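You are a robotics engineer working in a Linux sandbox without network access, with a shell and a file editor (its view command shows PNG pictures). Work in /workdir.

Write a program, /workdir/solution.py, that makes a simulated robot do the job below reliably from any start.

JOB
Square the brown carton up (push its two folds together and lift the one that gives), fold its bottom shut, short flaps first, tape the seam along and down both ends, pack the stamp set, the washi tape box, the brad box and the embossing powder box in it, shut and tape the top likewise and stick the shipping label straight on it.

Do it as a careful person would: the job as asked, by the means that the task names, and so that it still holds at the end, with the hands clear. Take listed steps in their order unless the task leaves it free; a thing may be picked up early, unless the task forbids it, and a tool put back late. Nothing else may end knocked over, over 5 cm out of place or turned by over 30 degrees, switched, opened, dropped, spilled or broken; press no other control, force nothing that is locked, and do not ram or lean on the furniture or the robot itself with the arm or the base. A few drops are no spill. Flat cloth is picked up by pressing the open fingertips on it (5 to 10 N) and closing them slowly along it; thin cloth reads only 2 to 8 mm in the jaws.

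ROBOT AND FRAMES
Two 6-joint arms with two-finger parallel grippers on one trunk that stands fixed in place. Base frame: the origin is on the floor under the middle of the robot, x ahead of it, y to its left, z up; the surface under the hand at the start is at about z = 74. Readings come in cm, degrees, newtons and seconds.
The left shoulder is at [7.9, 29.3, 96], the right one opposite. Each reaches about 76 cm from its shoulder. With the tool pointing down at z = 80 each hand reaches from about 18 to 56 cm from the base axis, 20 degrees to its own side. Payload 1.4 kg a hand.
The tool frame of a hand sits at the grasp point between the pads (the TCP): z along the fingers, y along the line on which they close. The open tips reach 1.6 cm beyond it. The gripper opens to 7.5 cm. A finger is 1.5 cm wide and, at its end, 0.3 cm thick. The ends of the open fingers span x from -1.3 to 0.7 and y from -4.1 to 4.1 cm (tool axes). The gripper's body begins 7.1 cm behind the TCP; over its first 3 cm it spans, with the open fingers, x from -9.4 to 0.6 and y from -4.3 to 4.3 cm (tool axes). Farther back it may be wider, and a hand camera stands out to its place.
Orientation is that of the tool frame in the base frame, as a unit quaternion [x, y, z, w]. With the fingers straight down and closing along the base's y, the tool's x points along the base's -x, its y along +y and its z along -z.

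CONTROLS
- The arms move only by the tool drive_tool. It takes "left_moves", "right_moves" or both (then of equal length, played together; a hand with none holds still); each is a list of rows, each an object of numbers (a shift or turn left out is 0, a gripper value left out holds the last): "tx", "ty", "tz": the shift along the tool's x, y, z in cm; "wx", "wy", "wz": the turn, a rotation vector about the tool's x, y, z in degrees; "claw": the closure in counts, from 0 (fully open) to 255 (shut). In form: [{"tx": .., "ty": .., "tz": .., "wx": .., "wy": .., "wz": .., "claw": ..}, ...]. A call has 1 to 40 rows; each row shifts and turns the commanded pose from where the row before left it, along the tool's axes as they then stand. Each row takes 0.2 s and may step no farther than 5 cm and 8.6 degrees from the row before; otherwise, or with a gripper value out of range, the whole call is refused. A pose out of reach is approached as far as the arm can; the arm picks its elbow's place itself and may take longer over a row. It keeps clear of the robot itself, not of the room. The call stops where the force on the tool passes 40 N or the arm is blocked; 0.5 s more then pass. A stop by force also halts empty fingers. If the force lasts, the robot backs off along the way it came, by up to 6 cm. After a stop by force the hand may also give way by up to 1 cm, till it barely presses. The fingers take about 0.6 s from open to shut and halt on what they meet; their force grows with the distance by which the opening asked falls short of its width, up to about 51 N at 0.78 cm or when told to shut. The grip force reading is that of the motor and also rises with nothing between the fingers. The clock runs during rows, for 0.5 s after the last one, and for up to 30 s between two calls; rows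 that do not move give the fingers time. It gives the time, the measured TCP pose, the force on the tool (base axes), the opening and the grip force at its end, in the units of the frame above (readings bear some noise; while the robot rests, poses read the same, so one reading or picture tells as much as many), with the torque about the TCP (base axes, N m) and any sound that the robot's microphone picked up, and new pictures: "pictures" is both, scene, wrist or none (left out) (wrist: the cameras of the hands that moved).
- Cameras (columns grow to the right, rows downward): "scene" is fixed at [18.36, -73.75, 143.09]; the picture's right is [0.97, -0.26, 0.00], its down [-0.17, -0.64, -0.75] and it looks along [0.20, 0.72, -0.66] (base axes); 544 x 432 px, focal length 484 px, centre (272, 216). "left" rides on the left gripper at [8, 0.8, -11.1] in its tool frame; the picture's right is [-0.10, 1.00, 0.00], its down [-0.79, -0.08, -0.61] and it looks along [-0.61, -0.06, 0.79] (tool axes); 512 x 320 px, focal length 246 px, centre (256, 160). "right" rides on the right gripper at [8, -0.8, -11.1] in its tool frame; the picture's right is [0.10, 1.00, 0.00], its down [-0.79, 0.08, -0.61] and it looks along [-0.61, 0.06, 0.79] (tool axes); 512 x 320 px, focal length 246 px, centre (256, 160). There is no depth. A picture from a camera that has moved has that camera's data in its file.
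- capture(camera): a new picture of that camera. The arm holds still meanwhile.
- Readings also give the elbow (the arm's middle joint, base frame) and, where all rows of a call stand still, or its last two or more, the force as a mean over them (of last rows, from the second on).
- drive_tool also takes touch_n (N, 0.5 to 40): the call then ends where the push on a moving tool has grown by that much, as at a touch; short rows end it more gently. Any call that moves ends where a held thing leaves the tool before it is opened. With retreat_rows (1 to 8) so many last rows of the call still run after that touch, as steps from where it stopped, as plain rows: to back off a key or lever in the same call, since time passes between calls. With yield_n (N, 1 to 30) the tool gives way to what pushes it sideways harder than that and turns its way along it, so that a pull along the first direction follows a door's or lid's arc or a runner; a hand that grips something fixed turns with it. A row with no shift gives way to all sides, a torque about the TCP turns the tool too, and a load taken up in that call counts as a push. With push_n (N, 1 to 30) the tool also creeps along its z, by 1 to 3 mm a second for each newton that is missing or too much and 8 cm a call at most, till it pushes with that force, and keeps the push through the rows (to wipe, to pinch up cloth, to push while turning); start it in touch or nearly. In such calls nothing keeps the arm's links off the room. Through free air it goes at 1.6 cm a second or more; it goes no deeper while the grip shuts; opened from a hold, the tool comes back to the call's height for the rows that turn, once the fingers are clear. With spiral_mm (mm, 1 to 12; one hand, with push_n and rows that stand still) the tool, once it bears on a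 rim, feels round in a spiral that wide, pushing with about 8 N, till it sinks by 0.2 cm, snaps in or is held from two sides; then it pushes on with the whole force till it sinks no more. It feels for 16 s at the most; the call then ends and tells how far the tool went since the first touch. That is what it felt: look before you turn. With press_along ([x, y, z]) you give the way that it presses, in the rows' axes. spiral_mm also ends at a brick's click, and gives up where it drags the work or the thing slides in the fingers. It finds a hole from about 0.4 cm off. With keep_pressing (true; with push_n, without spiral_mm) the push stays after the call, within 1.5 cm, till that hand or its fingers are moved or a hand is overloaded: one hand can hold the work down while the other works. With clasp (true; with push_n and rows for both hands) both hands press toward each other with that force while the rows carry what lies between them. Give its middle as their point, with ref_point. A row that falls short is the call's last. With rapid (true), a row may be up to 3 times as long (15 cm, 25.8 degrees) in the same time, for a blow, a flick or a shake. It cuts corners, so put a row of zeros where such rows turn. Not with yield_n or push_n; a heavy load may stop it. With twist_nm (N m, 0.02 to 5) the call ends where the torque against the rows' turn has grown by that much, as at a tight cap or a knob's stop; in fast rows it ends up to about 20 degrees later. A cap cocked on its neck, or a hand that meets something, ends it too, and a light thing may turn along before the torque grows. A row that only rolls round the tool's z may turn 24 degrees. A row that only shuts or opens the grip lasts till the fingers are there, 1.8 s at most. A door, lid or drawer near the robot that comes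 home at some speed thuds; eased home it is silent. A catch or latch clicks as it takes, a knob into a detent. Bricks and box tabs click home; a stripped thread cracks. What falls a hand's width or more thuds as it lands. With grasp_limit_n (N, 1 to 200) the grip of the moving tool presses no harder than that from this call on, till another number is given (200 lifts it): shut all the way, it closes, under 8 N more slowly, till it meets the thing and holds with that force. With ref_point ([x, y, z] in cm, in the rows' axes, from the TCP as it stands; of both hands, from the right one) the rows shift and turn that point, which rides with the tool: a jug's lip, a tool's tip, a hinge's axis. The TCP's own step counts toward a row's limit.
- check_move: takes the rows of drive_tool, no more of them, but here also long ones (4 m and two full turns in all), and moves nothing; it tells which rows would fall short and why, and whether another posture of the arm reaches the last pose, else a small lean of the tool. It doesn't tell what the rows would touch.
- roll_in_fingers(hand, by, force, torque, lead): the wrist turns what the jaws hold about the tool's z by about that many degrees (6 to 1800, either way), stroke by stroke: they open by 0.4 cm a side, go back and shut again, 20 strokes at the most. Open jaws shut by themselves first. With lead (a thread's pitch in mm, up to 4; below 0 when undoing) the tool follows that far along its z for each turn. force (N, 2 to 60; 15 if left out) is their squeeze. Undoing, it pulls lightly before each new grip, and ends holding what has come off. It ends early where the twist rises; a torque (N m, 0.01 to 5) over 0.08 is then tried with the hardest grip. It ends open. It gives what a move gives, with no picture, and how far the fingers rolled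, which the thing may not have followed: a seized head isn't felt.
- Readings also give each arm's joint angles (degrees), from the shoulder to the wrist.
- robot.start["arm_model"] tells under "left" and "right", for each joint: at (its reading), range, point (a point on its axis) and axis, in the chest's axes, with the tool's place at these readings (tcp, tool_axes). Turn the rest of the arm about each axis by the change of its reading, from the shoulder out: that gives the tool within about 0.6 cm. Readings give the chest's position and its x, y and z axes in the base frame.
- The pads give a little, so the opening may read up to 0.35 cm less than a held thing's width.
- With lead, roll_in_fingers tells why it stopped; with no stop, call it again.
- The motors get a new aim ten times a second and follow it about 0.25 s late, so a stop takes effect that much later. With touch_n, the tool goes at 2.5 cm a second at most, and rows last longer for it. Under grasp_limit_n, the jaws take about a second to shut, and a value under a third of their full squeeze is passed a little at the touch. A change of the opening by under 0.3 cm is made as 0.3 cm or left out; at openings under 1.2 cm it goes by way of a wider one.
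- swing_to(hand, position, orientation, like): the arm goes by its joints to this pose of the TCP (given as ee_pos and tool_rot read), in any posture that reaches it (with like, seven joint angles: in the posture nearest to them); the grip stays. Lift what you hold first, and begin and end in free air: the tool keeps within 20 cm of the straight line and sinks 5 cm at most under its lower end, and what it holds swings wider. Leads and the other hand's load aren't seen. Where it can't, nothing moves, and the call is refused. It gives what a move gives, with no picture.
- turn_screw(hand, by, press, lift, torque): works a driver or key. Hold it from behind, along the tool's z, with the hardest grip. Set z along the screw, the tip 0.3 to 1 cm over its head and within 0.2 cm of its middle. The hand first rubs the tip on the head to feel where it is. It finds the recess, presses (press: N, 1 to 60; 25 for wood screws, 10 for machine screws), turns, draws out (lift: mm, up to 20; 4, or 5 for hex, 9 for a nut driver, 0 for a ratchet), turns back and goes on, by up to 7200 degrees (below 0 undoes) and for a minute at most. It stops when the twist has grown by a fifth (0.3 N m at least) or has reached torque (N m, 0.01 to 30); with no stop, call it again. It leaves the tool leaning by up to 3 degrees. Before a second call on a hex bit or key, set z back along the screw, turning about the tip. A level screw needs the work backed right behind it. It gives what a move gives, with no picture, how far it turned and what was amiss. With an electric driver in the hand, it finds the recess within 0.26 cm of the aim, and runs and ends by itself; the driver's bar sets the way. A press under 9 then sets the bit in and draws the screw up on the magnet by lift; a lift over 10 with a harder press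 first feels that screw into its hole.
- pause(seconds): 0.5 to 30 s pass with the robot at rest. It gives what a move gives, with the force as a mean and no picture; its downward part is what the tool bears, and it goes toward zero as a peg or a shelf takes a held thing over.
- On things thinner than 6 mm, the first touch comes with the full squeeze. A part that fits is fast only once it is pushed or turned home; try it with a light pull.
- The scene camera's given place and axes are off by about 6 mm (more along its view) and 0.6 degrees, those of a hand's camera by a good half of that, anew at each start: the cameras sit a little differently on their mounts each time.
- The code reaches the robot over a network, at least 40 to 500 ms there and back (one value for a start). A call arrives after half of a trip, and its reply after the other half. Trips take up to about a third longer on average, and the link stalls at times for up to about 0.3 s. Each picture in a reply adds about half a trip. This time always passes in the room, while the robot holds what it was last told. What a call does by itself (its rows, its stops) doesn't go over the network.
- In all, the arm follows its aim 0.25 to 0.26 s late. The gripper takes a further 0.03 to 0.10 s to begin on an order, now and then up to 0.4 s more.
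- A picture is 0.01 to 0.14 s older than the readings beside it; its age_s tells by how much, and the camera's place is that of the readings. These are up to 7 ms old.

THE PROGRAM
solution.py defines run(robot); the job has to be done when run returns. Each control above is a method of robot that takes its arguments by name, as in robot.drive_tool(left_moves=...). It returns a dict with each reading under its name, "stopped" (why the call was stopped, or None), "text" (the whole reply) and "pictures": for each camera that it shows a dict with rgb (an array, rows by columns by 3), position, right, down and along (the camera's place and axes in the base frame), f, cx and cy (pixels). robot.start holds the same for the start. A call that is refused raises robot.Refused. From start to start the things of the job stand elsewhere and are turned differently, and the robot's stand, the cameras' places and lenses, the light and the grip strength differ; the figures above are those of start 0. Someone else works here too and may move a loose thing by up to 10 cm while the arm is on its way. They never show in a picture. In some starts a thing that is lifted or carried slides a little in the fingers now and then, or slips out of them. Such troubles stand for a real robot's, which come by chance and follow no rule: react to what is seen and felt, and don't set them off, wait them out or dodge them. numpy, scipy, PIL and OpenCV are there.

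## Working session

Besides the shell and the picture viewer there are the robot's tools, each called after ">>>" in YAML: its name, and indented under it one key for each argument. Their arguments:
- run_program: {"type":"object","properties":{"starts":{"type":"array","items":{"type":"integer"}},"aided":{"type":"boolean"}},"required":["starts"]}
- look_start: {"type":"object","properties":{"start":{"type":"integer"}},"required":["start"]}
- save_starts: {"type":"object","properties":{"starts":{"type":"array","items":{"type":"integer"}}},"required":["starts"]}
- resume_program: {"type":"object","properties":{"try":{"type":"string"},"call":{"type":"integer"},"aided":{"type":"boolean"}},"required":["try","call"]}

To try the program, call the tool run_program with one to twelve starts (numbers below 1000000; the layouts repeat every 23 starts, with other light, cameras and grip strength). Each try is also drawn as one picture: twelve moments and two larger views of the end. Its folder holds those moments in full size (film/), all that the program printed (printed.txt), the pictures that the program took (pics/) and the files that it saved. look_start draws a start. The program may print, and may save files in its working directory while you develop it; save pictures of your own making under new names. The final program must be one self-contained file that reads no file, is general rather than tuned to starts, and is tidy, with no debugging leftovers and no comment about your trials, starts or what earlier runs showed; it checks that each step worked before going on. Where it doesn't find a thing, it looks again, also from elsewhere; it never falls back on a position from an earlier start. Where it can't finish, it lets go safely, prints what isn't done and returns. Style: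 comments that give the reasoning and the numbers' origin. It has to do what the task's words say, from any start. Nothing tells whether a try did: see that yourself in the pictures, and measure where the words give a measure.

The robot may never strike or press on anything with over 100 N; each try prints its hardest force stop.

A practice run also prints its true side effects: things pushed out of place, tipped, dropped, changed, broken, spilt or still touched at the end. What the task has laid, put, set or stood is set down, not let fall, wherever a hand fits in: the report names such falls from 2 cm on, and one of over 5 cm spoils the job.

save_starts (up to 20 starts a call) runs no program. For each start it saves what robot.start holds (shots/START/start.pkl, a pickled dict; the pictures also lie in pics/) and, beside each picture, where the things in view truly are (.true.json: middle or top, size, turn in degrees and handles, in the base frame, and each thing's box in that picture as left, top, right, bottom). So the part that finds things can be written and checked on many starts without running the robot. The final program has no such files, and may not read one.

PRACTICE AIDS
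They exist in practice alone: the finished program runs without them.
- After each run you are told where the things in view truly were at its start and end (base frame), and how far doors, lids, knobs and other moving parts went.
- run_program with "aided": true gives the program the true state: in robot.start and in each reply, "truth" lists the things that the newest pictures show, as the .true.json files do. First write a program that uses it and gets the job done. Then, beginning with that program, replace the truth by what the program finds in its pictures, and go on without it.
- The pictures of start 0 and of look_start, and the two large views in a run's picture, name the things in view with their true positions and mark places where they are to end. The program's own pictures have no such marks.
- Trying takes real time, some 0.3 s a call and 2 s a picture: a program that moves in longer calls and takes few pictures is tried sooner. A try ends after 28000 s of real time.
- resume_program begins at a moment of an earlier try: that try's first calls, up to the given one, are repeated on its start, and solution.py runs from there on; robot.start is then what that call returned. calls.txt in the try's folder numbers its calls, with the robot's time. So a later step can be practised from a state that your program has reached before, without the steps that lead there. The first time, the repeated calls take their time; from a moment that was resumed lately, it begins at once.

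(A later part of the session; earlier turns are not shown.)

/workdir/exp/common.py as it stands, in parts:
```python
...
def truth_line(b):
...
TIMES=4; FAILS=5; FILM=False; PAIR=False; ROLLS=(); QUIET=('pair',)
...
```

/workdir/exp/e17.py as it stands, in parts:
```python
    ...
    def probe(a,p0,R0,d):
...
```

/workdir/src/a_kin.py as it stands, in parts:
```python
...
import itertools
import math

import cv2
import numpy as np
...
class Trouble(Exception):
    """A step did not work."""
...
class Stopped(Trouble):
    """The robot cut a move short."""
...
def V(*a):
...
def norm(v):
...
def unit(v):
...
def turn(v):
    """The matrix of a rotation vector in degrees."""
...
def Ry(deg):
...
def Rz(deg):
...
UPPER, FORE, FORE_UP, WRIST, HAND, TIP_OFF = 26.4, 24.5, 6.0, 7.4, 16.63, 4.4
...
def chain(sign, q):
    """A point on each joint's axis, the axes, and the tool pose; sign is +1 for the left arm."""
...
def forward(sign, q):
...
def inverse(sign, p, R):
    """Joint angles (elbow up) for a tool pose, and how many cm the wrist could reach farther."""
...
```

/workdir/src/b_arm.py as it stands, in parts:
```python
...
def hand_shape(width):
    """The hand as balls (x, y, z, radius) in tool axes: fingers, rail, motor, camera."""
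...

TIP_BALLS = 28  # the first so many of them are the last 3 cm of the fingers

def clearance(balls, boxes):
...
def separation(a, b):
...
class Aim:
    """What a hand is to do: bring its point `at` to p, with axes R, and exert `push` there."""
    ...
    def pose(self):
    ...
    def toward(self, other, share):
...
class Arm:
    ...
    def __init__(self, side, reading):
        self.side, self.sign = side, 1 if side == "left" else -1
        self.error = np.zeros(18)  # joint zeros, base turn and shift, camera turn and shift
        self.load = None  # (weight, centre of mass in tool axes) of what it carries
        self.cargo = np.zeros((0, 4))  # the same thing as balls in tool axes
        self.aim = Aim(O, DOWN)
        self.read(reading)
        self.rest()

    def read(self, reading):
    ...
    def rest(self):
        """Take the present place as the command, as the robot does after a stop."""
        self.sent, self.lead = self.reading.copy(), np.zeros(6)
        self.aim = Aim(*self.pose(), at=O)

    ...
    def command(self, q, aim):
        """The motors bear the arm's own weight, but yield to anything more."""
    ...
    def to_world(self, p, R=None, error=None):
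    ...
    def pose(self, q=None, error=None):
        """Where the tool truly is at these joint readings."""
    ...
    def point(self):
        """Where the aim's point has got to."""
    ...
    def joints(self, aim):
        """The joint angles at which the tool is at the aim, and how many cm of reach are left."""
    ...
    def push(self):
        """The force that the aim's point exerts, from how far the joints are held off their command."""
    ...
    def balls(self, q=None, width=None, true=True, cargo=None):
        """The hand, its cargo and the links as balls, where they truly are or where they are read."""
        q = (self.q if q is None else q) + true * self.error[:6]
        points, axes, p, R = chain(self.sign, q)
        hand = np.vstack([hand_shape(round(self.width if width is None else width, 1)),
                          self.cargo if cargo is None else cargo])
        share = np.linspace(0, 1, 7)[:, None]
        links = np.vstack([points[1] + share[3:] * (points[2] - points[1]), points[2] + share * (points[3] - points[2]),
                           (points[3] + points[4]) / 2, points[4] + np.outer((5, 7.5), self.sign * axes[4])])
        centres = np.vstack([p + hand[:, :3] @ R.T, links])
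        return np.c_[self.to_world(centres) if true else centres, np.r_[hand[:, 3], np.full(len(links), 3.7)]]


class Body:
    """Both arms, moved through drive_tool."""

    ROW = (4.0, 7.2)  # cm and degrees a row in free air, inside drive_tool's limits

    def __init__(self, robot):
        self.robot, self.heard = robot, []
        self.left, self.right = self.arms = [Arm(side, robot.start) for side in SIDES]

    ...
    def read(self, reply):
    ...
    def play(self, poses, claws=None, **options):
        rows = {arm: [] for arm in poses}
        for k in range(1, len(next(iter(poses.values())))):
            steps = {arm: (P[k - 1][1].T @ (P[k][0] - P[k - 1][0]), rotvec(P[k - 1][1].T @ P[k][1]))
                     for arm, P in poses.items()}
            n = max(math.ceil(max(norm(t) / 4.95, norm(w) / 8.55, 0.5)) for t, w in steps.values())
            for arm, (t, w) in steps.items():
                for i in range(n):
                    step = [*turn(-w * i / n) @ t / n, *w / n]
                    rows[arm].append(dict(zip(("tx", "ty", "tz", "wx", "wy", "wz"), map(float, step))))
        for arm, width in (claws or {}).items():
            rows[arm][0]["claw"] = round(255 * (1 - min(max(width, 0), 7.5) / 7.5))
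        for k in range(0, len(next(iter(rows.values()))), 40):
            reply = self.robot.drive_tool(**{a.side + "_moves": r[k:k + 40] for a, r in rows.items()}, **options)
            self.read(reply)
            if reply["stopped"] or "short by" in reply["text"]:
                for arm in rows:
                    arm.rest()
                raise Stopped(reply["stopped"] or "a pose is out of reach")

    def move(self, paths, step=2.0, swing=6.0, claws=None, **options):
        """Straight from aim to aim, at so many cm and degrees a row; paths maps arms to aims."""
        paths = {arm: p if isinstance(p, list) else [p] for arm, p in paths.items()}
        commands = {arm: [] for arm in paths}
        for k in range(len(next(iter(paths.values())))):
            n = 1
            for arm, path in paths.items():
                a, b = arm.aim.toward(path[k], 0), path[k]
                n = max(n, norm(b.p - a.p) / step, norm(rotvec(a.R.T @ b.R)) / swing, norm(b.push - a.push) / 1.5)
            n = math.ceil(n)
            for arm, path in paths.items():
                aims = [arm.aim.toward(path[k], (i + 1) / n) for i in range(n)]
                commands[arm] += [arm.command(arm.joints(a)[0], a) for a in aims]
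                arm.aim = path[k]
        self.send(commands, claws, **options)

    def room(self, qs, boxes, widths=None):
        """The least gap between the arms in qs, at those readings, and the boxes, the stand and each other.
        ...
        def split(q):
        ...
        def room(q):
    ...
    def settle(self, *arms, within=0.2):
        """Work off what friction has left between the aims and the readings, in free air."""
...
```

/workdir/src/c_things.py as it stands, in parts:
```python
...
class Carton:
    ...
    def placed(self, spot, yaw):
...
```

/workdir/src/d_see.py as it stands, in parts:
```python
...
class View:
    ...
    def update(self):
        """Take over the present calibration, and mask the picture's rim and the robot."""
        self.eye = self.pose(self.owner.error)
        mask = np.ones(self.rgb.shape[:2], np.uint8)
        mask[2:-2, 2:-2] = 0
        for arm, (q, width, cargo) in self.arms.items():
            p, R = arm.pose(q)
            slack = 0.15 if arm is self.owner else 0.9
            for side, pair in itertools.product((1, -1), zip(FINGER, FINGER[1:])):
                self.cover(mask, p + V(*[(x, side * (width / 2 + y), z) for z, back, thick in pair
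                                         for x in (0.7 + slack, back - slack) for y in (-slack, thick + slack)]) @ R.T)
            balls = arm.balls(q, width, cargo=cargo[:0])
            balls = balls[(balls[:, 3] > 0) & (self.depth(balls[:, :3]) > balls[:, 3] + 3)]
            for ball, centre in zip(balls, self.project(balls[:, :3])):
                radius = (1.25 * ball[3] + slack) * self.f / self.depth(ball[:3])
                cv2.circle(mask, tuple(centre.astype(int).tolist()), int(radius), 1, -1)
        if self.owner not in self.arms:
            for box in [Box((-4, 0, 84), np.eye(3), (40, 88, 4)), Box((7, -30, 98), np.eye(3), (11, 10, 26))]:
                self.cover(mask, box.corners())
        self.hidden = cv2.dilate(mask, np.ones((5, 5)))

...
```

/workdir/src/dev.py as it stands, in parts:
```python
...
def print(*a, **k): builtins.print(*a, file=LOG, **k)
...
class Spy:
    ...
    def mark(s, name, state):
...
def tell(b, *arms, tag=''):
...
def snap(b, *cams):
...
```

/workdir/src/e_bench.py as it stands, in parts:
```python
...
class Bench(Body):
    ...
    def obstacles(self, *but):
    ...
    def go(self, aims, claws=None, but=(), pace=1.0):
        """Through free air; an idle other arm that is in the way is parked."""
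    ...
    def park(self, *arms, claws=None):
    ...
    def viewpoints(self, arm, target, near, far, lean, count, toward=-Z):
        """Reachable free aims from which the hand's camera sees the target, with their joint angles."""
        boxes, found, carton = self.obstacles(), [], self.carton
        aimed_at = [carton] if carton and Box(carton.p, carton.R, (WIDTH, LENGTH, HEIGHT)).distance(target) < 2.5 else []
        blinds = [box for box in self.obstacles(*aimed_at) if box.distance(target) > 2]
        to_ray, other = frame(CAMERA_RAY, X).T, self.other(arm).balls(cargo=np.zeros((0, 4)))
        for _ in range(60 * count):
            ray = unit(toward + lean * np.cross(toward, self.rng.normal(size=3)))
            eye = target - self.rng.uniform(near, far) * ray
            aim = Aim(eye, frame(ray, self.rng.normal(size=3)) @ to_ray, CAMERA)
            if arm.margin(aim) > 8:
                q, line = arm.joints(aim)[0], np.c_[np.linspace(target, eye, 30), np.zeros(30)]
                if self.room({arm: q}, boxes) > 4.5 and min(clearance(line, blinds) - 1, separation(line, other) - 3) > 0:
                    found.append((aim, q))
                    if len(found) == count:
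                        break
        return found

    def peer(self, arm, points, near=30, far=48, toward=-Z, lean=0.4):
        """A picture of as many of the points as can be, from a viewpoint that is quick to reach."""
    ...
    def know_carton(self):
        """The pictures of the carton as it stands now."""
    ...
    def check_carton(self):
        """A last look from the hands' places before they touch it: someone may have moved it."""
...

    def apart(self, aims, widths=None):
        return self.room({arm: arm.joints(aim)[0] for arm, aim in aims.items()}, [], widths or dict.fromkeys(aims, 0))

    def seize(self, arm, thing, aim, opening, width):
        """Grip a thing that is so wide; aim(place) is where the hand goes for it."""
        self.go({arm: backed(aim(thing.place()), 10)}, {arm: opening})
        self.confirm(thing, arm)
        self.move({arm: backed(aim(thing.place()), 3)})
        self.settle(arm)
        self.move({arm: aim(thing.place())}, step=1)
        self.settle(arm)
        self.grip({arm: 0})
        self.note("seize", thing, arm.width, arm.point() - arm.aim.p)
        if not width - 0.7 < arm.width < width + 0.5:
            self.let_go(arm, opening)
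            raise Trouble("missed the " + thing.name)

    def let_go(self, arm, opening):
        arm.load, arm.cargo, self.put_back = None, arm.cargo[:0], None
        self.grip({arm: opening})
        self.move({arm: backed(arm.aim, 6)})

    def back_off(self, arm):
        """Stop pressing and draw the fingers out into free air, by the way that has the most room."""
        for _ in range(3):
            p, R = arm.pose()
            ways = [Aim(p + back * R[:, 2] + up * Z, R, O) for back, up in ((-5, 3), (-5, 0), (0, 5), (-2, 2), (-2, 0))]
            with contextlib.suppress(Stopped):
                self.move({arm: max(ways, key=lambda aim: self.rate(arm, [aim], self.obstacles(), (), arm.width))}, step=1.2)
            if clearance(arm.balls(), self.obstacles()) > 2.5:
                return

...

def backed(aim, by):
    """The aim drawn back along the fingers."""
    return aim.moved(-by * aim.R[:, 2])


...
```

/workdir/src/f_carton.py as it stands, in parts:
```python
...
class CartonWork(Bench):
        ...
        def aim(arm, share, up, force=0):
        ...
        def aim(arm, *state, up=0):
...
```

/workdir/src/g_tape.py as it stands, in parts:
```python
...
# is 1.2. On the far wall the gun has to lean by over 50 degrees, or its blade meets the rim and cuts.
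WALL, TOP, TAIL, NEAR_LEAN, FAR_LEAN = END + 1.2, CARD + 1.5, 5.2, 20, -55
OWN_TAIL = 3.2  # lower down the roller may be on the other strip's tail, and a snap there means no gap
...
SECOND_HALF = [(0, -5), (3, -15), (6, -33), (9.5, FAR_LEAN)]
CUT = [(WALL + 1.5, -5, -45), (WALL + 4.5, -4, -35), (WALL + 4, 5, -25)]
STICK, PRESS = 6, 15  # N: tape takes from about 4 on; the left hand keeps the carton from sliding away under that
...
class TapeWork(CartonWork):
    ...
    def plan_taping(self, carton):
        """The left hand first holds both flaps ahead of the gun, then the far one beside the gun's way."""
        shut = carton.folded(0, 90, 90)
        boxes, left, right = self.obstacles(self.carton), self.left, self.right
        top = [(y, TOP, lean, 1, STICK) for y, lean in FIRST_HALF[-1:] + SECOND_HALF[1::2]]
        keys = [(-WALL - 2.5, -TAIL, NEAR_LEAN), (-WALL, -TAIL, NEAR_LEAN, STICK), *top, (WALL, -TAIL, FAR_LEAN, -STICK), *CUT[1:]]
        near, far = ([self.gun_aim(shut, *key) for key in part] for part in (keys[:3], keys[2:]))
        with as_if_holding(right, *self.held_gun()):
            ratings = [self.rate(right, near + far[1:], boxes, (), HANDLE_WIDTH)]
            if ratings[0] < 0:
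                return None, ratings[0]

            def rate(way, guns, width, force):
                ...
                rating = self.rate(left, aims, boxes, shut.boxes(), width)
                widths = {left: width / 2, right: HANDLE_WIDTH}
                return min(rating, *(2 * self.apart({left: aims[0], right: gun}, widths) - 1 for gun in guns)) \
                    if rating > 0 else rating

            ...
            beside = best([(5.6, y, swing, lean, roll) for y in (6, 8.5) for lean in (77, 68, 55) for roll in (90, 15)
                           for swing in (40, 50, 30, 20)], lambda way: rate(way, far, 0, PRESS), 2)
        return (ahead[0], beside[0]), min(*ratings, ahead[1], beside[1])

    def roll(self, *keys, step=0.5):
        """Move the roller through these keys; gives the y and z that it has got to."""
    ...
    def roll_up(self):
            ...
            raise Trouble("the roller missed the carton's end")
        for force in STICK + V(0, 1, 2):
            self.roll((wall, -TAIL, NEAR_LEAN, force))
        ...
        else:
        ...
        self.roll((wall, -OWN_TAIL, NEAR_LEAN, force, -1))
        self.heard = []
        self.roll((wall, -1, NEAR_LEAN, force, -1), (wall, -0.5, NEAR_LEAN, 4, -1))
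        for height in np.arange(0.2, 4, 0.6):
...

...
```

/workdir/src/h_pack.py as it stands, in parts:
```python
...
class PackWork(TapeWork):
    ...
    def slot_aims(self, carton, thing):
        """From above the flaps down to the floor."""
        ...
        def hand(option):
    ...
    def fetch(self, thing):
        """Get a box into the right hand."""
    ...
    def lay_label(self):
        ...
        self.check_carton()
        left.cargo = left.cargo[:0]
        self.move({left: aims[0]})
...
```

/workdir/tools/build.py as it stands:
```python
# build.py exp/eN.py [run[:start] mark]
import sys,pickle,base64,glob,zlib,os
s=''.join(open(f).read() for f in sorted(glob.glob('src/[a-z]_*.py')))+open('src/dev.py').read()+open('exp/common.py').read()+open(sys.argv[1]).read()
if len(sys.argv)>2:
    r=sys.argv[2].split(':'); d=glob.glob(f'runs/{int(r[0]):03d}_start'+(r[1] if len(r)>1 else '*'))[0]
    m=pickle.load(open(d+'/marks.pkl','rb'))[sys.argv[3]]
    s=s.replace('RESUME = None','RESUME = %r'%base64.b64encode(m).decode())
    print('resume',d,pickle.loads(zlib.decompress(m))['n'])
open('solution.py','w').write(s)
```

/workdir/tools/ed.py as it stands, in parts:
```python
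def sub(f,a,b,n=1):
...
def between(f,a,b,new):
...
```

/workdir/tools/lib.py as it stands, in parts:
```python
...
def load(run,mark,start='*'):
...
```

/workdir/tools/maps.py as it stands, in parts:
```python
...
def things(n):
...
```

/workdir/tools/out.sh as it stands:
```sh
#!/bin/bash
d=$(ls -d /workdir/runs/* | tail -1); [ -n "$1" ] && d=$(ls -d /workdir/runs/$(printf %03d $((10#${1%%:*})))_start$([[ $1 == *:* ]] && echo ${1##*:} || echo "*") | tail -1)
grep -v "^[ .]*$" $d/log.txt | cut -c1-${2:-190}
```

```bash
cd /workdir && cat > /tmp/t4.py <<'E'
exec(open('/workdir/tools/lib.py').read())
import re
P=pickle.load(open(sorted(glob.glob('/workdir/runs/*/probe.pkl'))[-1],'rb')); data=[]
for ql,qr,d,w,t in P:
    m=re.match(r'right hand would fall short: row 4 \(row 4: the arm would meet the other arm; short by ([\d.]+)',t)
    if m or t.startswith('every'): data.append((V(*ql),V(*qr),V(*d),w,float(m[1]) if m else 0))
def balls(s,q,w,off,r,ru,rw):
    points,axes,p,R=chain(s,q); hand=hand_shape(w); share=np.linspace(0,1,7)[:,None]
    f=unit(points[3]-points[2]); up=np.cross(f,axes[2]); along=turn(axes[2]*np.degrees(np.arctan2(6,24.5)))@f; up=np.cross(along,axes[2])
    a=points[2]+off*up
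    links=[np.c_[points[1]+share[3:]*(points[2]-points[1]),np.full(4,ru)],np.c_[a+share*(points[3]-a),np.linspace(r,rw,7)],np.c_[[(points[3]+points[4])/2,*(points[4]+np.outer((5,7.5),s*axes[4]))],np.full(3,3.7)]]
    return np.vstack([np.c_[p+hand[:,:3]@R.T,hand[:,3]],*links])
for off in (0,3,6,7.5):
  for r,ru,rw in ((3.7,3.7,3.7),(5,5,4),(5,5,5),(6,5,5)):
    g=np.array([separation(balls(1,ql,w[0],off,r,ru,rw),balls(-1,qr,w[1],off,r,ru,rw)) for ql,qr,d,w,s in data]); s=np.array([x[4] for x in data])
    print(off,r,ru,rw,'missed',np.sort(g[s>0])[::-1][:9].round(1),'false',(g[s==0]<0).sum(),np.sort(g[s==0])[:3].round(1))
E
python /tmp/t4.py
```

```text
0 3.7 3.7 3.7 missed [6.1 5.3 4.4 4.3 3.7 3.5 2.8 2.6 2.3] false 0 [0. 0. 0.]
0 5 5 4 missed [5.  4.7 3.4 3.2 2.5 2.2 1.7 1.7 1.6] false 2 [-0.5 -0.1  0. ]
0 5 5 5 missed [4.8 4.  3.1 3.  2.4 2.2 1.5 1.3 1. ] false 9 [-0.9 -0.6 -0.5]
0 6 5 5 missed [4.  3.7 2.4 2.2 1.5 1.2 0.8 0.7 0.7] false 13 [-1.5 -1.1 -0.9]
3 3.7 3.7 3.7 missed [5.1 4.9 3.9 3.7 3.4 2.9 2.6 2.4 2.1] false 0 [0. 0. 0.]
3 5 5 4 missed [3.9 3.8 2.7 2.5 2.3 1.8 1.6 1.5 1.4] false 1 [-0.  0.  0.]
3 5 5 5 missed [3.8 3.6 2.6 2.4 2.1 1.6 1.3 1.1 0.8] false 5 [-0.4 -0.4 -0.3]
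3 6 5 5 missed [2.9 2.8 1.7 1.5 1.3 1.1 0.8 0.8 0.5] false 10 [-1.  -0.8 -0.6]
6 3.7 3.7 3.7 missed [4.8 4.4 4.1 3.8 3.3 2.9 2.8 2.7 2.7] false 0 [0. 0. 0.]
6 5 5 4 missed [3.5 3.1 2.8 2.7 2.5 1.7 1.7 1.6 1.5] false 0 [0. 0. 0.]
6 5 5 5 missed [3.5 3.1 2.8 2.5 2.  1.6 1.5 1.4 1.4] false 2 [-0.4 -0.3  0. ]
6 6 5 5 missed [2.5 2.4 2.1 1.7 1.6 1.5 0.8 0.7 0.7] false 7 [-0.6 -0.3 -0.2]
7.5 3.7 3.7 3.7 missed [5.  4.7 4.1 3.7 3.3 3.2 2.9 2.8 2.8] false 0 [0. 0. 0.]
7.5 5 5 4 missed [3.7 3.4 2.8 2.5 2.2 2.  1.8 1.7 1.6] false 0 [0. 0. 0.]
7.5 5 5 5 missed [3.7 3.4 2.8 2.4 2.  1.9 1.6 1.5 1.5] false 2 [-0.4 -0.3  0. ]
7.5 6 5 5 missed [2.8 2.7 2.7 1.9 1.6 1.3 1.2 1.  0.8] false 4 [-0.5 -0.3 -0.1]
```

```bash
cd /workdir && cat >> /tmp/t4.py <<'E'
print('---')
rows=[]
for ql,qr,d,w,s in data:
    A,B=balls(1,ql,w[0],6,3.7,3.7,3.7),balls(-1,qr,w[1],6,3.7,3.7,3.7); D=cdist(A[:,:3],B[:,:3])-A[:,3:]-B[:,3]; i,j=np.unravel_index(D.argmin(),D.shape)
    i0,j0=i-len(A),j-len(B)
    if max(i0,j0)<-14: continue
    sg,q,other,qo=(1,ql,B[j],qr) if i0>j0 else (-1,qr,A[i],ql)
    points,axes,p,R=chain(sg,q); f=unit(points[3]-points[2]); along=turn(axes[2]*np.degrees(np.arctan2(6,24.5)))@f; up=np.cross(along,axes[2])
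    loc=np.array([along,axes[2],up])@(other[:3]-points[2]); po,Ro=forward(-sg,qo)
    if s>0 and D.min()>1.2 or (s==0 and D.min()<1.8): rows.append((s>0,round(D.min(),1),s,sg,loc.round(1),'tool',(Ro.T@(other[:3]-po)).round(1),(Ro.T@unit((A[i]-B[j])[:3]*sg)).round(1)))
for r in sorted(rows,key=lambda r:(-r[0],-r[1]))[:34]: print(*r)
E
python /tmp/t4.py | sed -n '/---/,$p'
```

```text
---
True 4.8 1.3 1 [ 1.6 -8.3  5.6] tool [-9.4  3.3 -5.3] [-0.7  0.5  0.4]
True 4.4 1.3 1 [ 2.1 -7.4  3.4] tool [-9.4  3.4 -5.3] [-0.7  0.   0.7]
True 4.1 0.7 1 [ 2.4 -7.1  2.2] tool [-9.4  3.3 -5.3] [-0.7  0.7  0.2]
True 3.8 1.4 1 [ 7.4 -5.8 10.6] tool [-9.4  3.3 -5.3] [0.1 0.9 0.4]
True 3.3 0.4 1 [12.1 -6.1  2.5] tool [-9.4 -1.  -5.3] [-0.8  0.   0.5]
True 2.9 1.7 1 [ 2.7 -6.  -0.3] tool [-9.4 -1.  -5.3] [-0.9  0.1  0.3]
True 2.8 4.2 1 [ 4.2 -6.5  6.5] tool [-9.4  3.4 -5.3] [-0.5  0.7  0.6]
True 2.7 0.9 1 [-2.3 -5.6  4. ] tool [-9.4  3.4 -5.3] [-0.5  0.1  0.8]
True 2.7 3.7 1 [ 2.8 -5.3  2.6] tool [-9.4  3.3 -5.3] [-0.6 -0.   0.8]
True 2.3 1.4 1 [16.8 -5.7  4.1] tool [-1.3  1.4  1.6] [-0.7  0.   0.7]
True 2.2 5.1 1 [ 3.  -5.5  4.2] tool [-9.4  3.4 -5.3] [-0.6  0.1  0.8]
True 2.1 3.2 1 [ 6.4 -5.   3.7] tool [-9.4  3.3 -5.3] [-0.4  0.   0.9]
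True 1.8 0.8 1 [19.  -5.   7.6] tool [-1.3  1.3  1.6] [-0.1  0.7  0.7]
False 1.8 0 1 [ 9.2 -5.3  5. ] tool [-9.4 -3.3 -5.3] [-0.9  0.1  0.4]
False 1.8 0 1 [ 9.9 -4.8  3.9] tool [-9.4  1.1 -5.3] [-0.9  0.1  0.4]
False 1.7 0 1 [14.6 -4.9  4.6] tool [-9.4 -1.1 -5.3] [-0.5  0.   0.9]
False 1.7 0 -1 [40.3  0.3  8.6] tool [-9.4 -2.3 -5.3] [-1.  -0.2 -0.1]
False 1.6 0 1 [17.7 -5.1  6.7] tool [-9.4  3.3 -5.3] [-0.5  0.7  0.6]
False 1.6 0 1 [33.3 -6.9 13.3] tool [  8.8   0.  -11.9] [0.8 0.4 0.4]
False 1.6 0 1 [15.8 -5.2  5.1] tool [-9.4  3.4 -5.3] [-0.6  0.2  0.8]
False 1.5 0 1 [17.6 -5.   5.2] tool [-9.4 -3.3 -5.3] [-0.9  0.1  0.4]
False 1.0 0 -1 [34.5  8.4  0.7] tool [ -5.1  -7.5 -16.6] [ 0.4 -0.9  0.3]
False 0.9 0 -1 [39.8  1.  13.5] tool [  8.8   0.  -11.9] [ 0.9  0.3 -0. ]
False 0.9 0 1 [22.4 -4.2  5.6] tool [-1.3 -1.   1.6] [-0.9  0.1  0.5]
False 0.7 0 -1 [42.4  1.7  8.3] tool [ -8.8   2.4 -16.6] [-0.5 -0.8  0.1]
False 0.5 0 -1 [42.   0.5  4.6] tool [ -4.5  -1.4 -20.1] [ 0.1 -1.   0.3]
False 0.3 0 -1 [34.4  5.2 -0.9] tool [  8.8   0.  -11.9] [ 0.7 -0.7 -0.1]
False 0.3 0 -1 [33.5  2.8 15.5] tool [-9.4 -5.8 -5.3] [-0.5 -0.5  0.7]
```

```bash
cd /workdir && cat > /tmp/t5.py <<'E'
exec(open('/tmp/t4.py').read().split('for off in')[0])
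pre=[]
for ql,qr,d,w,s in data:
    A,B=balls(1,ql,w[0],6,4.2,4.2,4),balls(-1,qr,w[1],6,4.2,4.2,4); loc=[]
    for sg,q,other in ((1,ql,B),(-1,qr,A)):
        points,axes,p,R=chain(sg,q); f=unit(points[3]-points[2]); along=turn(axes[2]*np.degrees(np.arctan2(6,24.5)))@f; up=np.cross(along,axes[2])
        loc.append(np.c_[(other[:,:3]-points[2])@np.array([along,axes[2]*sg,up]).T,other[:,3]])
    pre.append((separation(A,B),np.vstack(loc),s))
s=np.array([p[2] for p in pre]); g0=np.array([p[0] for p in pre]); res=[]
for a in (-3,0,3,6):
  for l in (0,-2):
    for u in (0,3,6):
        d=np.array([(np.linalg.norm(p[1][:,:3]-(a,l,u),axis=1)-p[1][:,3]).min() for p in pre])
        for r in (7,8,9,10,11):
            g=np.minimum(g0,d-r); res.append(((g[s>0].clip(0)**2).sum()+(g[s==0].clip(None,0)**2).sum(),a,l,u,r,np.sort(g[s>0])[::-1][:6].round(1),np.sort(g[s==0])[:5].round(1)))
for r in sorted(res,key=lambda r:r[0])[:7]: print(*r)
E
python /tmp/t5.py
```

```text
1.3213166811960242 3 0 6 8 [0.8 0.5 0.4 0.3 0.3 0.1] [-0.  0.  0.  0.  0.]
1.93878307810877 3 -2 6 7 [ 0.8  0.3  0.  -0.1 -0.3 -0.5] [-0.8 -0.5 -0.4 -0.3 -0.1]
4.432829533029439 3 0 6 9 [ 0.8  0.3  0.  -0.3 -0.5 -0.6] [-1.  -1.  -0.9 -0.5 -0.4]
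5.379023861399804 0 0 6 9 [ 1.1  0.8  0.2  0.   0.  -0. ] [-1.4 -1.2 -0.4 -0.2 -0.2]
8.078613816062564 0 0 6 8 [1.9 1.2 1.  0.8 0.5 0.5] [-0.4 -0.2  0.   0.   0. ]
8.41205947159662 0 -2 6 7 [1.8 1.1 0.8 0.6 0.3 0.2] [-1.3 -0.9 -0.3  0.   0. ]
9.856057982566945 3 0 3 8 [1.6 1.4 1.2 0.8 0.8 0.5] [-1.  -0.7 -0.6 -0.5 -0.4]
```

```bash
cd /workdir && python - <<'E'
exec(open('tools/ed.py').read())
f='src/b_arm.py'
between(f,'        share = np.linspace(0, 1, 7)[:, None]','class Body:','''        # The forearm runs above the elbow's axis; the sizes are those that check_move keeps clear.
        share, along = np.linspace(0, 1, 7)[:, None], Rz(-self.sign * q[0]) @ Ry(q[1] + q[2] - 90)
        elbow = points[2] + FORE_UP * along[:, 2]
        links = np.vstack([elbow + 3 * along[:, 0], points[1] + share[3:] * (points[2] - points[1]),
                           elbow + share * (points[3] - elbow), (points[3] + points[4]) / 2,
                           points[4] + np.outer((5, 7.5), self.sign * axes[4])])
        centres = np.vstack([p + hand[:, :3] @ R.T, links])
        return np.c_[self.to_world(centres) if true else centres, np.r_[hand[:, 3], 8.3, [4.1] * 11, [3.7] * 3]]


''')
between(f,'            if reply["stopped"] or "short by" in reply["text"]:','    def move(self, paths','''            short = re.search(r"row (\\d+):[^)]*short by", reply["text"])
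            if reply["stopped"] or short:
                for arm in rows:
                    arm.rest()
                    if not reply["stopped"]:  # only a stop resets the command; else it stays about at that row
                        p, R = poses[arm][0]
                        for row in rows[arm][:k + int(short[1])]:
                            step = V(*row.values())
                            p, R = p + R @ step[:3], R @ turn(step[3:6])
                        arm.sent, arm.adrift = inverse(arm.sign, p, R)[0], True
                raise Stopped(reply["stopped"] or "a pose is out of reach")

    def realign(self, arm):
        """Rows count from the command, so once that is in doubt it is given anew as a whole pose."""
        p, R = forward(arm.sign, arm.sent)
        with contextlib.suppress(self.robot.Refused):
            self.read(self.robot.swing_to(hand=arm.side, position=p.tolist(),
                                          orientation=Rotation.from_matrix(R).as_quat().tolist()))
            arm.adrift = False

''')
sub(f,'        self.sent, self.lead = self.reading.copy(), np.zeros(6)\n','        self.sent, self.lead, self.adrift = self.reading.copy(), np.zeros(6), False\n')
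sub('src/a_kin.py','import math\n','import math\nimport re\n')
f='src/e_bench.py'
between(f,'    def apart(self','    def seize(','''    def apart(self, aims, widths=None):
        """The gap between the arms at these aims, and at the commands for them, which the robot's guard goes by."""
        places = {arm: arm.joints(aim)[0] for arm, aim in aims.items()}
        commands = {arm: arm.command(places[arm], aim) for arm, aim in aims.items()}
        widths = widths or dict.fromkeys(aims, 0)
        return min(self.room(places, [], widths),
                   separation(*(arm.balls(q, widths[arm], False, NOTHING) for arm, q in commands.items())))

''')
between(f,'    def back_off(self, arm):','def backed(aim','''    def cramped(self, arm):
        return min(clearance(arm.balls(), self.obstacles()), self.room({arm: arm.q}, [])) < 2.5

    def back_off(self, arm):
        """Draw the hand out into free air, by the way that has the most room."""
        def rate(aim):
            rating = self.rate(arm, [aim], self.obstacles(), (), arm.width)
            return min(rating, self.room({arm: arm.joints(aim)[0]}, [])) if rating > -9 else rating

        for _ in range(3):
            if not self.cramped(arm):
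                return
            p, R = arm.pose()
            ways = [back * R[:, 2] + up * Z for back, up in ((-5, 3), (-5, 0), (0, 5), (-2, 2), (-2, 0))]
            ways += [up * Z + 4 * side for up in (2, 0) for side in (arm.sign * Y, X, -X)]
            with contextlib.suppress(Stopped):
                self.move({arm: max((Aim(p + way, R, O) for way in ways), key=rate)}, step=1.2)

    def recover(self):
        """After a step went wrong: hands clear and empty, and nothing about the carton taken for granted."""
        self.watched = []
        for arm in self.arms:
            with contextlib.suppress(Stopped):
                self.move({arm: Aim(*arm.pose(), O)})
        for arm in self.arms:
            self.back_off(arm)
            if arm.adrift:
                self.realign(arm)
        if self.put_back:
            self.put_back()
        self.park(*self.arms)


''')
s=open(f).read().replace('cargo=np.zeros((0, 4))','cargo=NOTHING').replace('None, arm.cargo[:0], None','None, NOTHING, None'); open(f,'w').write(s)
sub('src/b_arm.py','self.cargo = np.zeros((0, 4))','self.cargo = NOTHING')
sub('src/b_arm.py','TIP_BALLS = 28','NOTHING = np.zeros((0, 4))\nTIP_BALLS = 28')
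s=open('src/h_pack.py').read().replace('arm.cargo[:0]','NOTHING').replace('left.cargo[:0]','NOTHING'); open('src/h_pack.py','w').write(s)
sub('src/d_see.py','cargo=cargo[:0]','cargo=NOTHING')
f='src/g_tape.py'
sub(f,'CARD + 1.5, 5.2, 20','CARD + 1.5, 5.6, 20')
between(f,'        for force in STICK + V(0, 1, 2):','        self.heard = []\n        self.roll((wall, -1','''        for force in STICK + V(0, 2):
            self.roll((wall, -TAIL, NEAR_LEAN, force), (wall, -OWN_TAIL, NEAR_LEAN, force, -1))
            if "rip" in self.heard:
                break
        else:
            raise Trouble("the tape does not take")
''')
sub(f,'CUT = [(WALL + 1.5, -5, -45), (WALL + 4.5, -4, -35), (WALL + 4, 5, -25)]','CUT = [(WALL + 1.5, -5.3, -45), (WALL + 4, -4, -33), (WALL + 3, 5, -22)]')
sub(f,'self.apart({left: aims[0], right: gun}, widths)','self.apart({left: aims[1], right: gun}, widths)')
sub(f,'(WALL, -TAIL, FAR_LEAN, -STICK), *CUT[1:]]','(WALL, -2, FAR_LEAN, -STICK),\n                (WALL, -TAIL, FAR_LEAN, -STICK), *CUT[1:]]')
sub(f,'for swing in (40, 50, 30, 20)]','for swing in (40, 50, 60, 30, 20)]')
E
sed -i 's/^b=load(87.*$/b=load(87,"shut1",15); c=b.carton.placed((44.3,-17.5),33.4); b.carton=c/' /tmp/t1.py
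cat > /tmp/t1.py <<'E'
exec(open('/workdir/tools/lib.py').read())
b=load(87,'shut1',15); c0=b.carton
b.gun.p=None
for t in b.things.values(): t.p=None
b.fixtures=[]
for yaw in (20,28,35,42,50):
    print('yaw',yaw,'cols y=',list(range(-30,-5,4)))
    for x in (40,44,48,52):
        print(x,' '.join('%5.1f'%b.plan_taping(c0.placed((x,y),yaw))[1] for y in range(-30,-5,4)))
print(b.plan_taping(c0.placed((44.3,-17.5),33.4)))
E
python /tmp/t1.py
```

```text
yaw 20 cols y= [-30, -26, -22, -18, -14, -10, -6]
40   0.2  -1.6  -3.9  -0.1  -0.4  -2.4  -2.9
44  -1.0  -3.8  -6.0  -8.2  -0.8  -0.8  -1.0
48 -34.5  -4.6  -6.7 -10.3 -13.0 -10.7 -11.0
52 -37.8 -34.5  -8.5 -10.4 -10.9 -12.7 -15.3
yaw 28 cols y= [-30, -26, -22, -18, -14, -10, -6]
40   3.1   2.1   1.1   0.4  -0.8  -1.1  -3.5
44   2.6   2.6   0.5  -1.8  -0.1  -0.3  -2.1
48 -12.3   0.9  -1.6  -3.6  -6.2  -0.7  -0.6
52 -36.3  -0.3  -2.2  -6.0  -8.5 -10.1 -12.5
yaw 35 cols y= [-30, -26, -22, -18, -14, -10, -6]
40  -0.2  -1.1  -1.1  -0.3  -0.6  -0.8  -1.7
44   2.5   3.8   2.9   2.1   1.0  -0.9  -1.1
48 -36.1   3.0   2.0   1.5  -0.2  -0.1  -0.2
52 -46.3 -36.3   2.1   0.0  -2.4  -5.0  -0.2
yaw 42 cols y= [-30, -26, -22, -18, -14, -10, -6]
40 -35.7  -0.7  -1.8  -1.9  -1.9  -2.0  -2.1
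44 -35.9 -11.4   1.7   0.7  -0.2  -0.5  -1.3
48 -54.5 -36.1 -13.4   3.5   3.0   1.1  -0.7
52 -75.4 -55.2 -37.6 -36.4 -10.7   0.9  -0.4
yaw 50 cols y= [-30, -26, -22, -18, -14, -10, -6]
40 -48.9 -35.7  -1.7  -3.1  -3.5  -3.6  -3.6
44 -67.7 -43.8 -36.0  -1.1  -1.1  -0.2  -0.5
48 -88.0 -65.6 -45.7 -36.2 -36.3   2.1   1.5
52 -109.6 -88.8 -70.6 -55.3 -43.0 -36.5 -36.5
(((0, 6, 0, 40, 90), (5.6, 8.5, 30, 68, 15)), np.float64(2.495293984467429))
```

```bash
cd /workdir && tools/out.sh 87:2 170 | grep -v "heard\|^ *[~^]*$" | sed -n '/MARK square/,/MARK up/p;/MARK spread/,$p' | head -48; python tools/pics.py 87:2 3 1 | tr ' ' '\n' | tail -42 | tr '\n' ' '
```

```text
   real 65 s cpu 29 MARK square 108 t 232.5
#108 bring -2.7 C(36.0,-32.0,-5.0 s82) 2.0 
#115 clamp 20.8 ((38 15) (38 15)) [-0.1 0.0 0.0] [-0.2 0.0 -0.0] 
#116 carried true(35.4,-31.6,81.8,-1.1) s63 b:0/0/0/0 t:0/0/0/0
#117 carried true(35.5,-32.0,81.2,-1.1) s68 b:0/0/0/0 t:0/0/0/0
#124 watch C(35.8,-31.9,-0.9 s69) 0.41 [0.0 0.0 0.0 0.0] true(35.5,-32.0,81.0,-1.4) s70 b:0/0/0/0 t:0/0/0/0
#124 bring -0.19 C(42.0,-28.0,-5.0 s69) 1.8 
#133 clamp 20.7 ((38 15) (38 15)) [0.1 -0.0 0.5] [0.2 -0.0 -0.3] 
#134 carried true(40.6,-28.4,81.7,0.6) s66 b:0/0/0/0 t:0/0/0/0
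#135 carried true(40.7,-28.4,81.0,0.3) s70 b:0/0/0/0 t:0/0/0/0
#142 watch C(40.6,-28.3,0.1 s72) 0.45 [0.0 0.0 0.0 0.0] true(40.7,-28.4,81.0,0.3) s70 b:0/0/0/0 t:0/0/0/0
#142 bring -13.0 C(42.0,-28.0,-5.0 s72) 1.9 
#152 clamp 20.6 ((38 15) (38 15)) [0.1 -0.0 0.3] [-0.0 0.1 -0.3] 
#153 carried true(41.0,-28.1,81.4,0.6) s67 b:0/0/0/0 t:0/0/0/0
#154 carried true(41.1,-28.1,81.0,-0.0) s70 b:0/0/0/0 t:0/0/0/0
#161 watch C(41.3,-28.2,0.3 s72) 0.4 [0.0 0.0 0.0 0.0] true(41.1,-28.1,81.0,-0.0) s70 b:0/0/0/0 t:0/0/0/0
Trying again: no place for the carton where the hands have room
#166 pull embos [49.7 -10.9 -55.7] ([-5.0 8.7 0.0] left (40 0 90)) 2.9 
#178 watch C(41.1,-28.2,0.3 s72) 0.4 [0.0 0.0 0.0 0.0] true(41.1,-28.1,81.0,-0.0) s70 b:0/0/0/0 t:0/0/0/0
#178 bring -13.0 C(42.0,-20.0,-5.0 s72) 2.6 
#186 clamp 20.7 ((38 15) (38 15)) [0.1 0.0 0.4] [-0.1 0.1 -0.2] 
#187 carried true(41.6,-20.4,81.6,-2.0) s74 b:0/0/0/0 t:0/0/0/0
#188 carried true(41.5,-20.3,81.2,-2.5) s76 b:0/0/0/0 t:0/0/0/0
#195 watch C(41.6,-20.0,-2.0 s75) 0.49 [0.0 0.0 0.0 0.0] true(41.5,-20.3,81.2,-2.5) s76 b:0/0/0/0 t:0/0/0/0
#203 clamp 20.8 ((38 45) (30 65)) [0.1 0.2 0.1] [-0.2 0.1 -0.3] 
#204 carried true(32.8,-19.8,88.2,0.3) s86 b:0/2/0/0 t:0/0/0/0
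#205 carried true(41.7,-20.1,85.9,1.1) s86 b:0/2/0/0 t:0/0/0/1
#212 watch C(41.8,-20.1,2.0 s86) 0.45 [0.0 0.0 0.0 0.0] true(41.8,-20.2,85.9,1.1) s86 b:0/2/0/0 t:0/0/1/1
   real 189 s cpu 74 MARK up 212 t 469.4
   real 44 s cpu 20 MARK spread 502 t 1073.8
#514 seize stamp 4.7 [0.1 0.1 -0.2] 
#523 slot stamp [-0.2 -0.2 0.0] 
#526 inside stamp 37.2 
   real 23 s cpu 3 MARK stamp 526 t 1119.8
#529 relay washi [23.0 16.6 -4.5] 216 8 (left ((15 0 0) 4.0) ([26.0 13.5 -30.0] 0)) 4.0 
#537 seize washi 4.4 [-0.1 -0.0 -0.1] 
#554 seize washi 4.4 [-0.1 -0.1 -0.1] 
#565 slot washi [0.3 -0.2 0.3] 
#568 inside washi 38.0 
   real 40 s cpu 7 MARK washi 568 t 1193.2
#571 relay brad  [41.7 8.3 -69.0] 169 8 (left ((-45 0 28) 2.4) ([41.0 8.5 -30.0] 0)) 3.4 
#577 seize brad  4.2 [0.1 -0.1 0.1] 
#598 seize brad  4.1 [0.0 -0.1 0.1] 
#606 slot brad  [2.4 -0.5 2.9] 
#609 slot brad  [2.8 -0.3 2.7] 
#611 slot brad  [2.5 -0.3 2.7] 
#613 slot brad  [3.4 -0.2 2.4] 
Trying again: the brad box does not go down
601s 602l 603r 628l 630r 631s 632r 634r 636r 638r 640l 641s 644r 656s 657l 658r 682l 684r 685s 686r 688r 690r 692r 694l 695s 698r 709s 710l 711r 736l 738r 739s 740r 742r 744r 746r 748l 749s 752r 762s 763l 764r 
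```

```bash
cd /workdir && cat > exp/e1.py <<'E'
QUIET=('pair',); TIMES=1
def main(b):
    for a in b.arms: a.adrift=False
    t=b.things['brad box']; b.know_carton(); b.fetch(t); b.robot.mark('held',b)
    arm,c=b.right,b.carton
    above, entry, hover, floor = b.slot_aims(c, t)
    b.go({arm: above}, but=[t]); b.check_carton(); b.settle(arm)
    b.peer(b.left,np.array([c.p+c.R@V(-3,-3,8)]),26,36,unit(c.R@V(0,-1,-0.8)),0.15)
    for a,s in ((entry,1.2),(hover,1.2),(hover.toward(floor,0.5),0.8),(floor,0.8)):
        b.move({arm:a},step=s); tell(b,arm); print(c.R.T@(arm.point()-arm.aim.p), c.R.T@arm.push()); snap(b,'left','right'); print(truth_line(b))
    snap(b,'scene')
    b.move({arm:[hover,entry,above]})
    p0=arm.point(); b.realign(arm); print('realign',arm.adrift,arm.point()-p0, b.robot.last['time_s']); tell(b,arm)
E
python tools/build.py exp/e1.py 87:2 washi
```

```text
resume runs/087_start2 568
```

>>> resume_program:
  try: "087_start2"
  call: 568
  aided: true

```text
start 2: the program ran to its end; ended at 1274 s after 52 calls; force stops 0; side effects: order brads is still touched; picture: runs/096_start2/film.png
truly, at the start (base frame, cm): stamp set middle [29.1, 4.6, 75.5], turned 161.0 degrees; brown carton inside top [25.3, -15.5, 81.3], turned -68.0 degrees; washi tape box middle [23.1, 16.6, 75.9], turned -5.0 degrees; brad box middle [41.5, 8.3, 75.2], turned -69.0 degrees; embossing powder box middle [49.5, -10.8, 75.7], turned -55.0 degrees; shipping label middle [53.1, 12.2, 81.5], turned -93.0 degrees; brown carton back wall middle [34.5, -26.9, 75.1], turned to 178.0 degrees (shut 90.0, open 0.0); brown carton back top flap middle [42.2, -23.7, 75.1], turned to 0.0 degrees (shut 90.0, open 0.0); brown carton back bottom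 flap middle [26.7, -30.1, 75.1], turned to 0.0 degrees (shut 90.0, open 0.0); brown carton left wall middle [28.0, -11.1, 74.8], turned to 2.0 degrees (shut 90.0, open 0.0); brown carton front top flap middle [36.9, -10.7, 74.2], turned to 0.0 degrees (shut 90.0, open 0.0); brown carton left top flap middle [35.4, -8.1, 74.8], turned to 0.0 degrees (shut 90.0, open 0.0); brown carton front bottom flap middle [21.4, -17.1, 74.2], turned to 0.0 degrees (shut 90.0, open 0.0); brown carton left bottom flap middle [20.6, -14.2, 74.8], turned to 0.0 degrees (shut 90.0, open 0.0); red tape gun middle [37.4, -46.9, 76.9], turned 10.0 degrees; carton leaflet middle [65.8, -18.4, 87.3], turned -91.0 degrees
truly, at the end (base frame, cm): brown carton middle [46.7, -25.8, 79.0], turned -76.0 degrees; stamp set middle [43.6, -32.4, 76.2], turned -74.0 degrees; washi tape box middle [37.0, -27.6, 76.5], turned 106.0 degrees; brad box middle [40.2, -31.8, 93.5], turned -76.0 degrees; embossing powder box middle [44.5, -2.6, 75.7], turned -56.0 degrees; shipping label middle [53.1, 12.2, 81.5], turned -93.0 degrees; brown carton back top flap middle [32.9, -29.6, 87.4], turned to 1.3 degrees (shut 90.0, open 0.0); brown carton right top flap middle [42.7, -39.2, 86.6], turned to -26.7 degrees (shut 90.0, open 0.0); brown carton front top flap middle [46.7, -25.8, 87.4], turned to -1.0 degrees (shut 90.0, open 0.0); brown carton left top flap middle [36.8, -16.5, 86.7], turned to -23.8 degrees (shut 90.0, open 0.0); brown carton right wall middle [42.2, -37.6, 79.0], turned to 88.7 degrees (shut 90.0, open 0.0); brown carton back wall middle [32.8, -29.6, 79.0], turned to 91.3 degrees (shut 90.0, open 0.0); brown carton right bottom flap middle [41.3, -34.2, 74.6], turned to 90.0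 degrees (shut 90.0, open 0.0); brown carton back bottom flap middle [36.3, -28.8, 74.2], turned to 90.3 degrees (shut 90.0, open 0.0); brown carton left wall middle [37.2, -17.9, 79.0], turned to 88.7 degrees (shut 90.0, open 0.0); brown carton front bottom flap middle [43.2, -26.7, 74.2], turned to 90.4 degrees (shut 90.0, open 0.0)
truly, parts that move: brown carton back wall turns from 90 (shut) to 0 (open) degrees: 178 at the start, 45 to 178 on the way, 91.3 at the end; brown carton back top flap turns from 90 (shut) to 0 (open) degrees: 0 at the start, -0.6 to 3.4 on the way, 1.3 at the end; brown carton back bottom flap turns from 90 (shut) to 0 (open) degrees: 0 at the start, -3.1 to 90.8 on the way, 90.3 at the end; brown carton left wall turns from 90 (shut) to 0 (open) degrees: 2 at the start, 2 to 135 on the way, 88.7 at the end; brown carton front top flap turns from 90 (shut) to 0 (open) degrees: 0 at the start, -7.9 to 2.6 on the way, -1 at the end; brown carton left top flap turns from 90 (shut) to 0 (open) degrees: 0 at the start, -51.8 to 0 on the way, -23.8 at the end; brown carton front bottom flap turns from 90 (shut) to 0 (open) degrees: 0 at the start, -2.3 to 90.6 on the way, 90.4 at the end; brown carton left bottom flap turns from 90 (shut) to 0 (open) degrees: 0 at the start, 0 to 156.7 on the way, 90 at the end
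```

```bash
cd /workdir && tools/out.sh 96 170 | sed -n '/MARK held/,$p'; python tools/pics.py 96 3 1 | tr ' ' '\n' | tail -12 | tr '\n' ' '
```

```text
MARK held 599 t 1248.4
#603 check C(39.9,-27.8,14.6 s90) 0.41 1.0 
#606  r aim [ 40.6 -32.7  88.2] err [ 0.07 -0.09 -0.03] [0.3 0.3 0.4] push [-0.3  0.7  1.5] w 4.1 q [ 10  21 109  54 106 -98]
[ 0.05 -0.11 -0.03] [-0.07  0.76  1.49]
true(39.7,-27.8,79.0,14.2) s89 b:90/91/90/90 t:-24/-27/-1/1
#609  r aim [ 38.7 -34.1  82.2] err [ 0.22 -0.1   0.14] [0.2 0.2 0.4] push [0.2 0.5 0.4] w 4.1 q [  9  34 107  55 108 -99]
[ 0.18 -0.15  0.14] [0.3  0.41 0.38]
true(39.7,-27.8,79.0,14.2) s89 b:90/91/90/90 t:-24/-27/-1/1
#612  r aim [ 38.7 -34.1  79.7] err [1.17 0.06 0.9 ] [ 0.6 -2.3  0.4] push [-0.6 -0.3 -0.9] w 4.1 q [  9  36 107  50 108 -99]
[ 1.14 -0.24  0.9 ] [-0.66 -0.09 -0.94]
true(39.8,-27.7,79.1,14.2) s89 b:90/90/90/90 t:-24/-27/-2/1
#615  r aim [ 38.7 -34.1  77.2] err [2.65 0.14 2.92] [ 0.3 -6.1  0.6] push [-0.7 -2.  -6. ] w 4.1 q [  9  37 107  45 109 -99]
[ 2.6  -0.53  2.92] [-1.14 -1.76 -6.03]
true(39.8,-27.7,79.1,14.2) s89 b:90/90/90/90 t:-24/-27/-8/1
realign False [-0.27  0.03 -0.33] 1273.8
#620  r aim [ 40.4 -31.8  94.7] err [-0.2   0.07 -0.35] [0.4 0.7 0.3] push [-0.6  0.2  1.5] w 4.1 q [ 11   0 123  39 105 -96]
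602l 603r 605l 607l 608r 610l 611r 613l 614r 616l 617r 618s 
```

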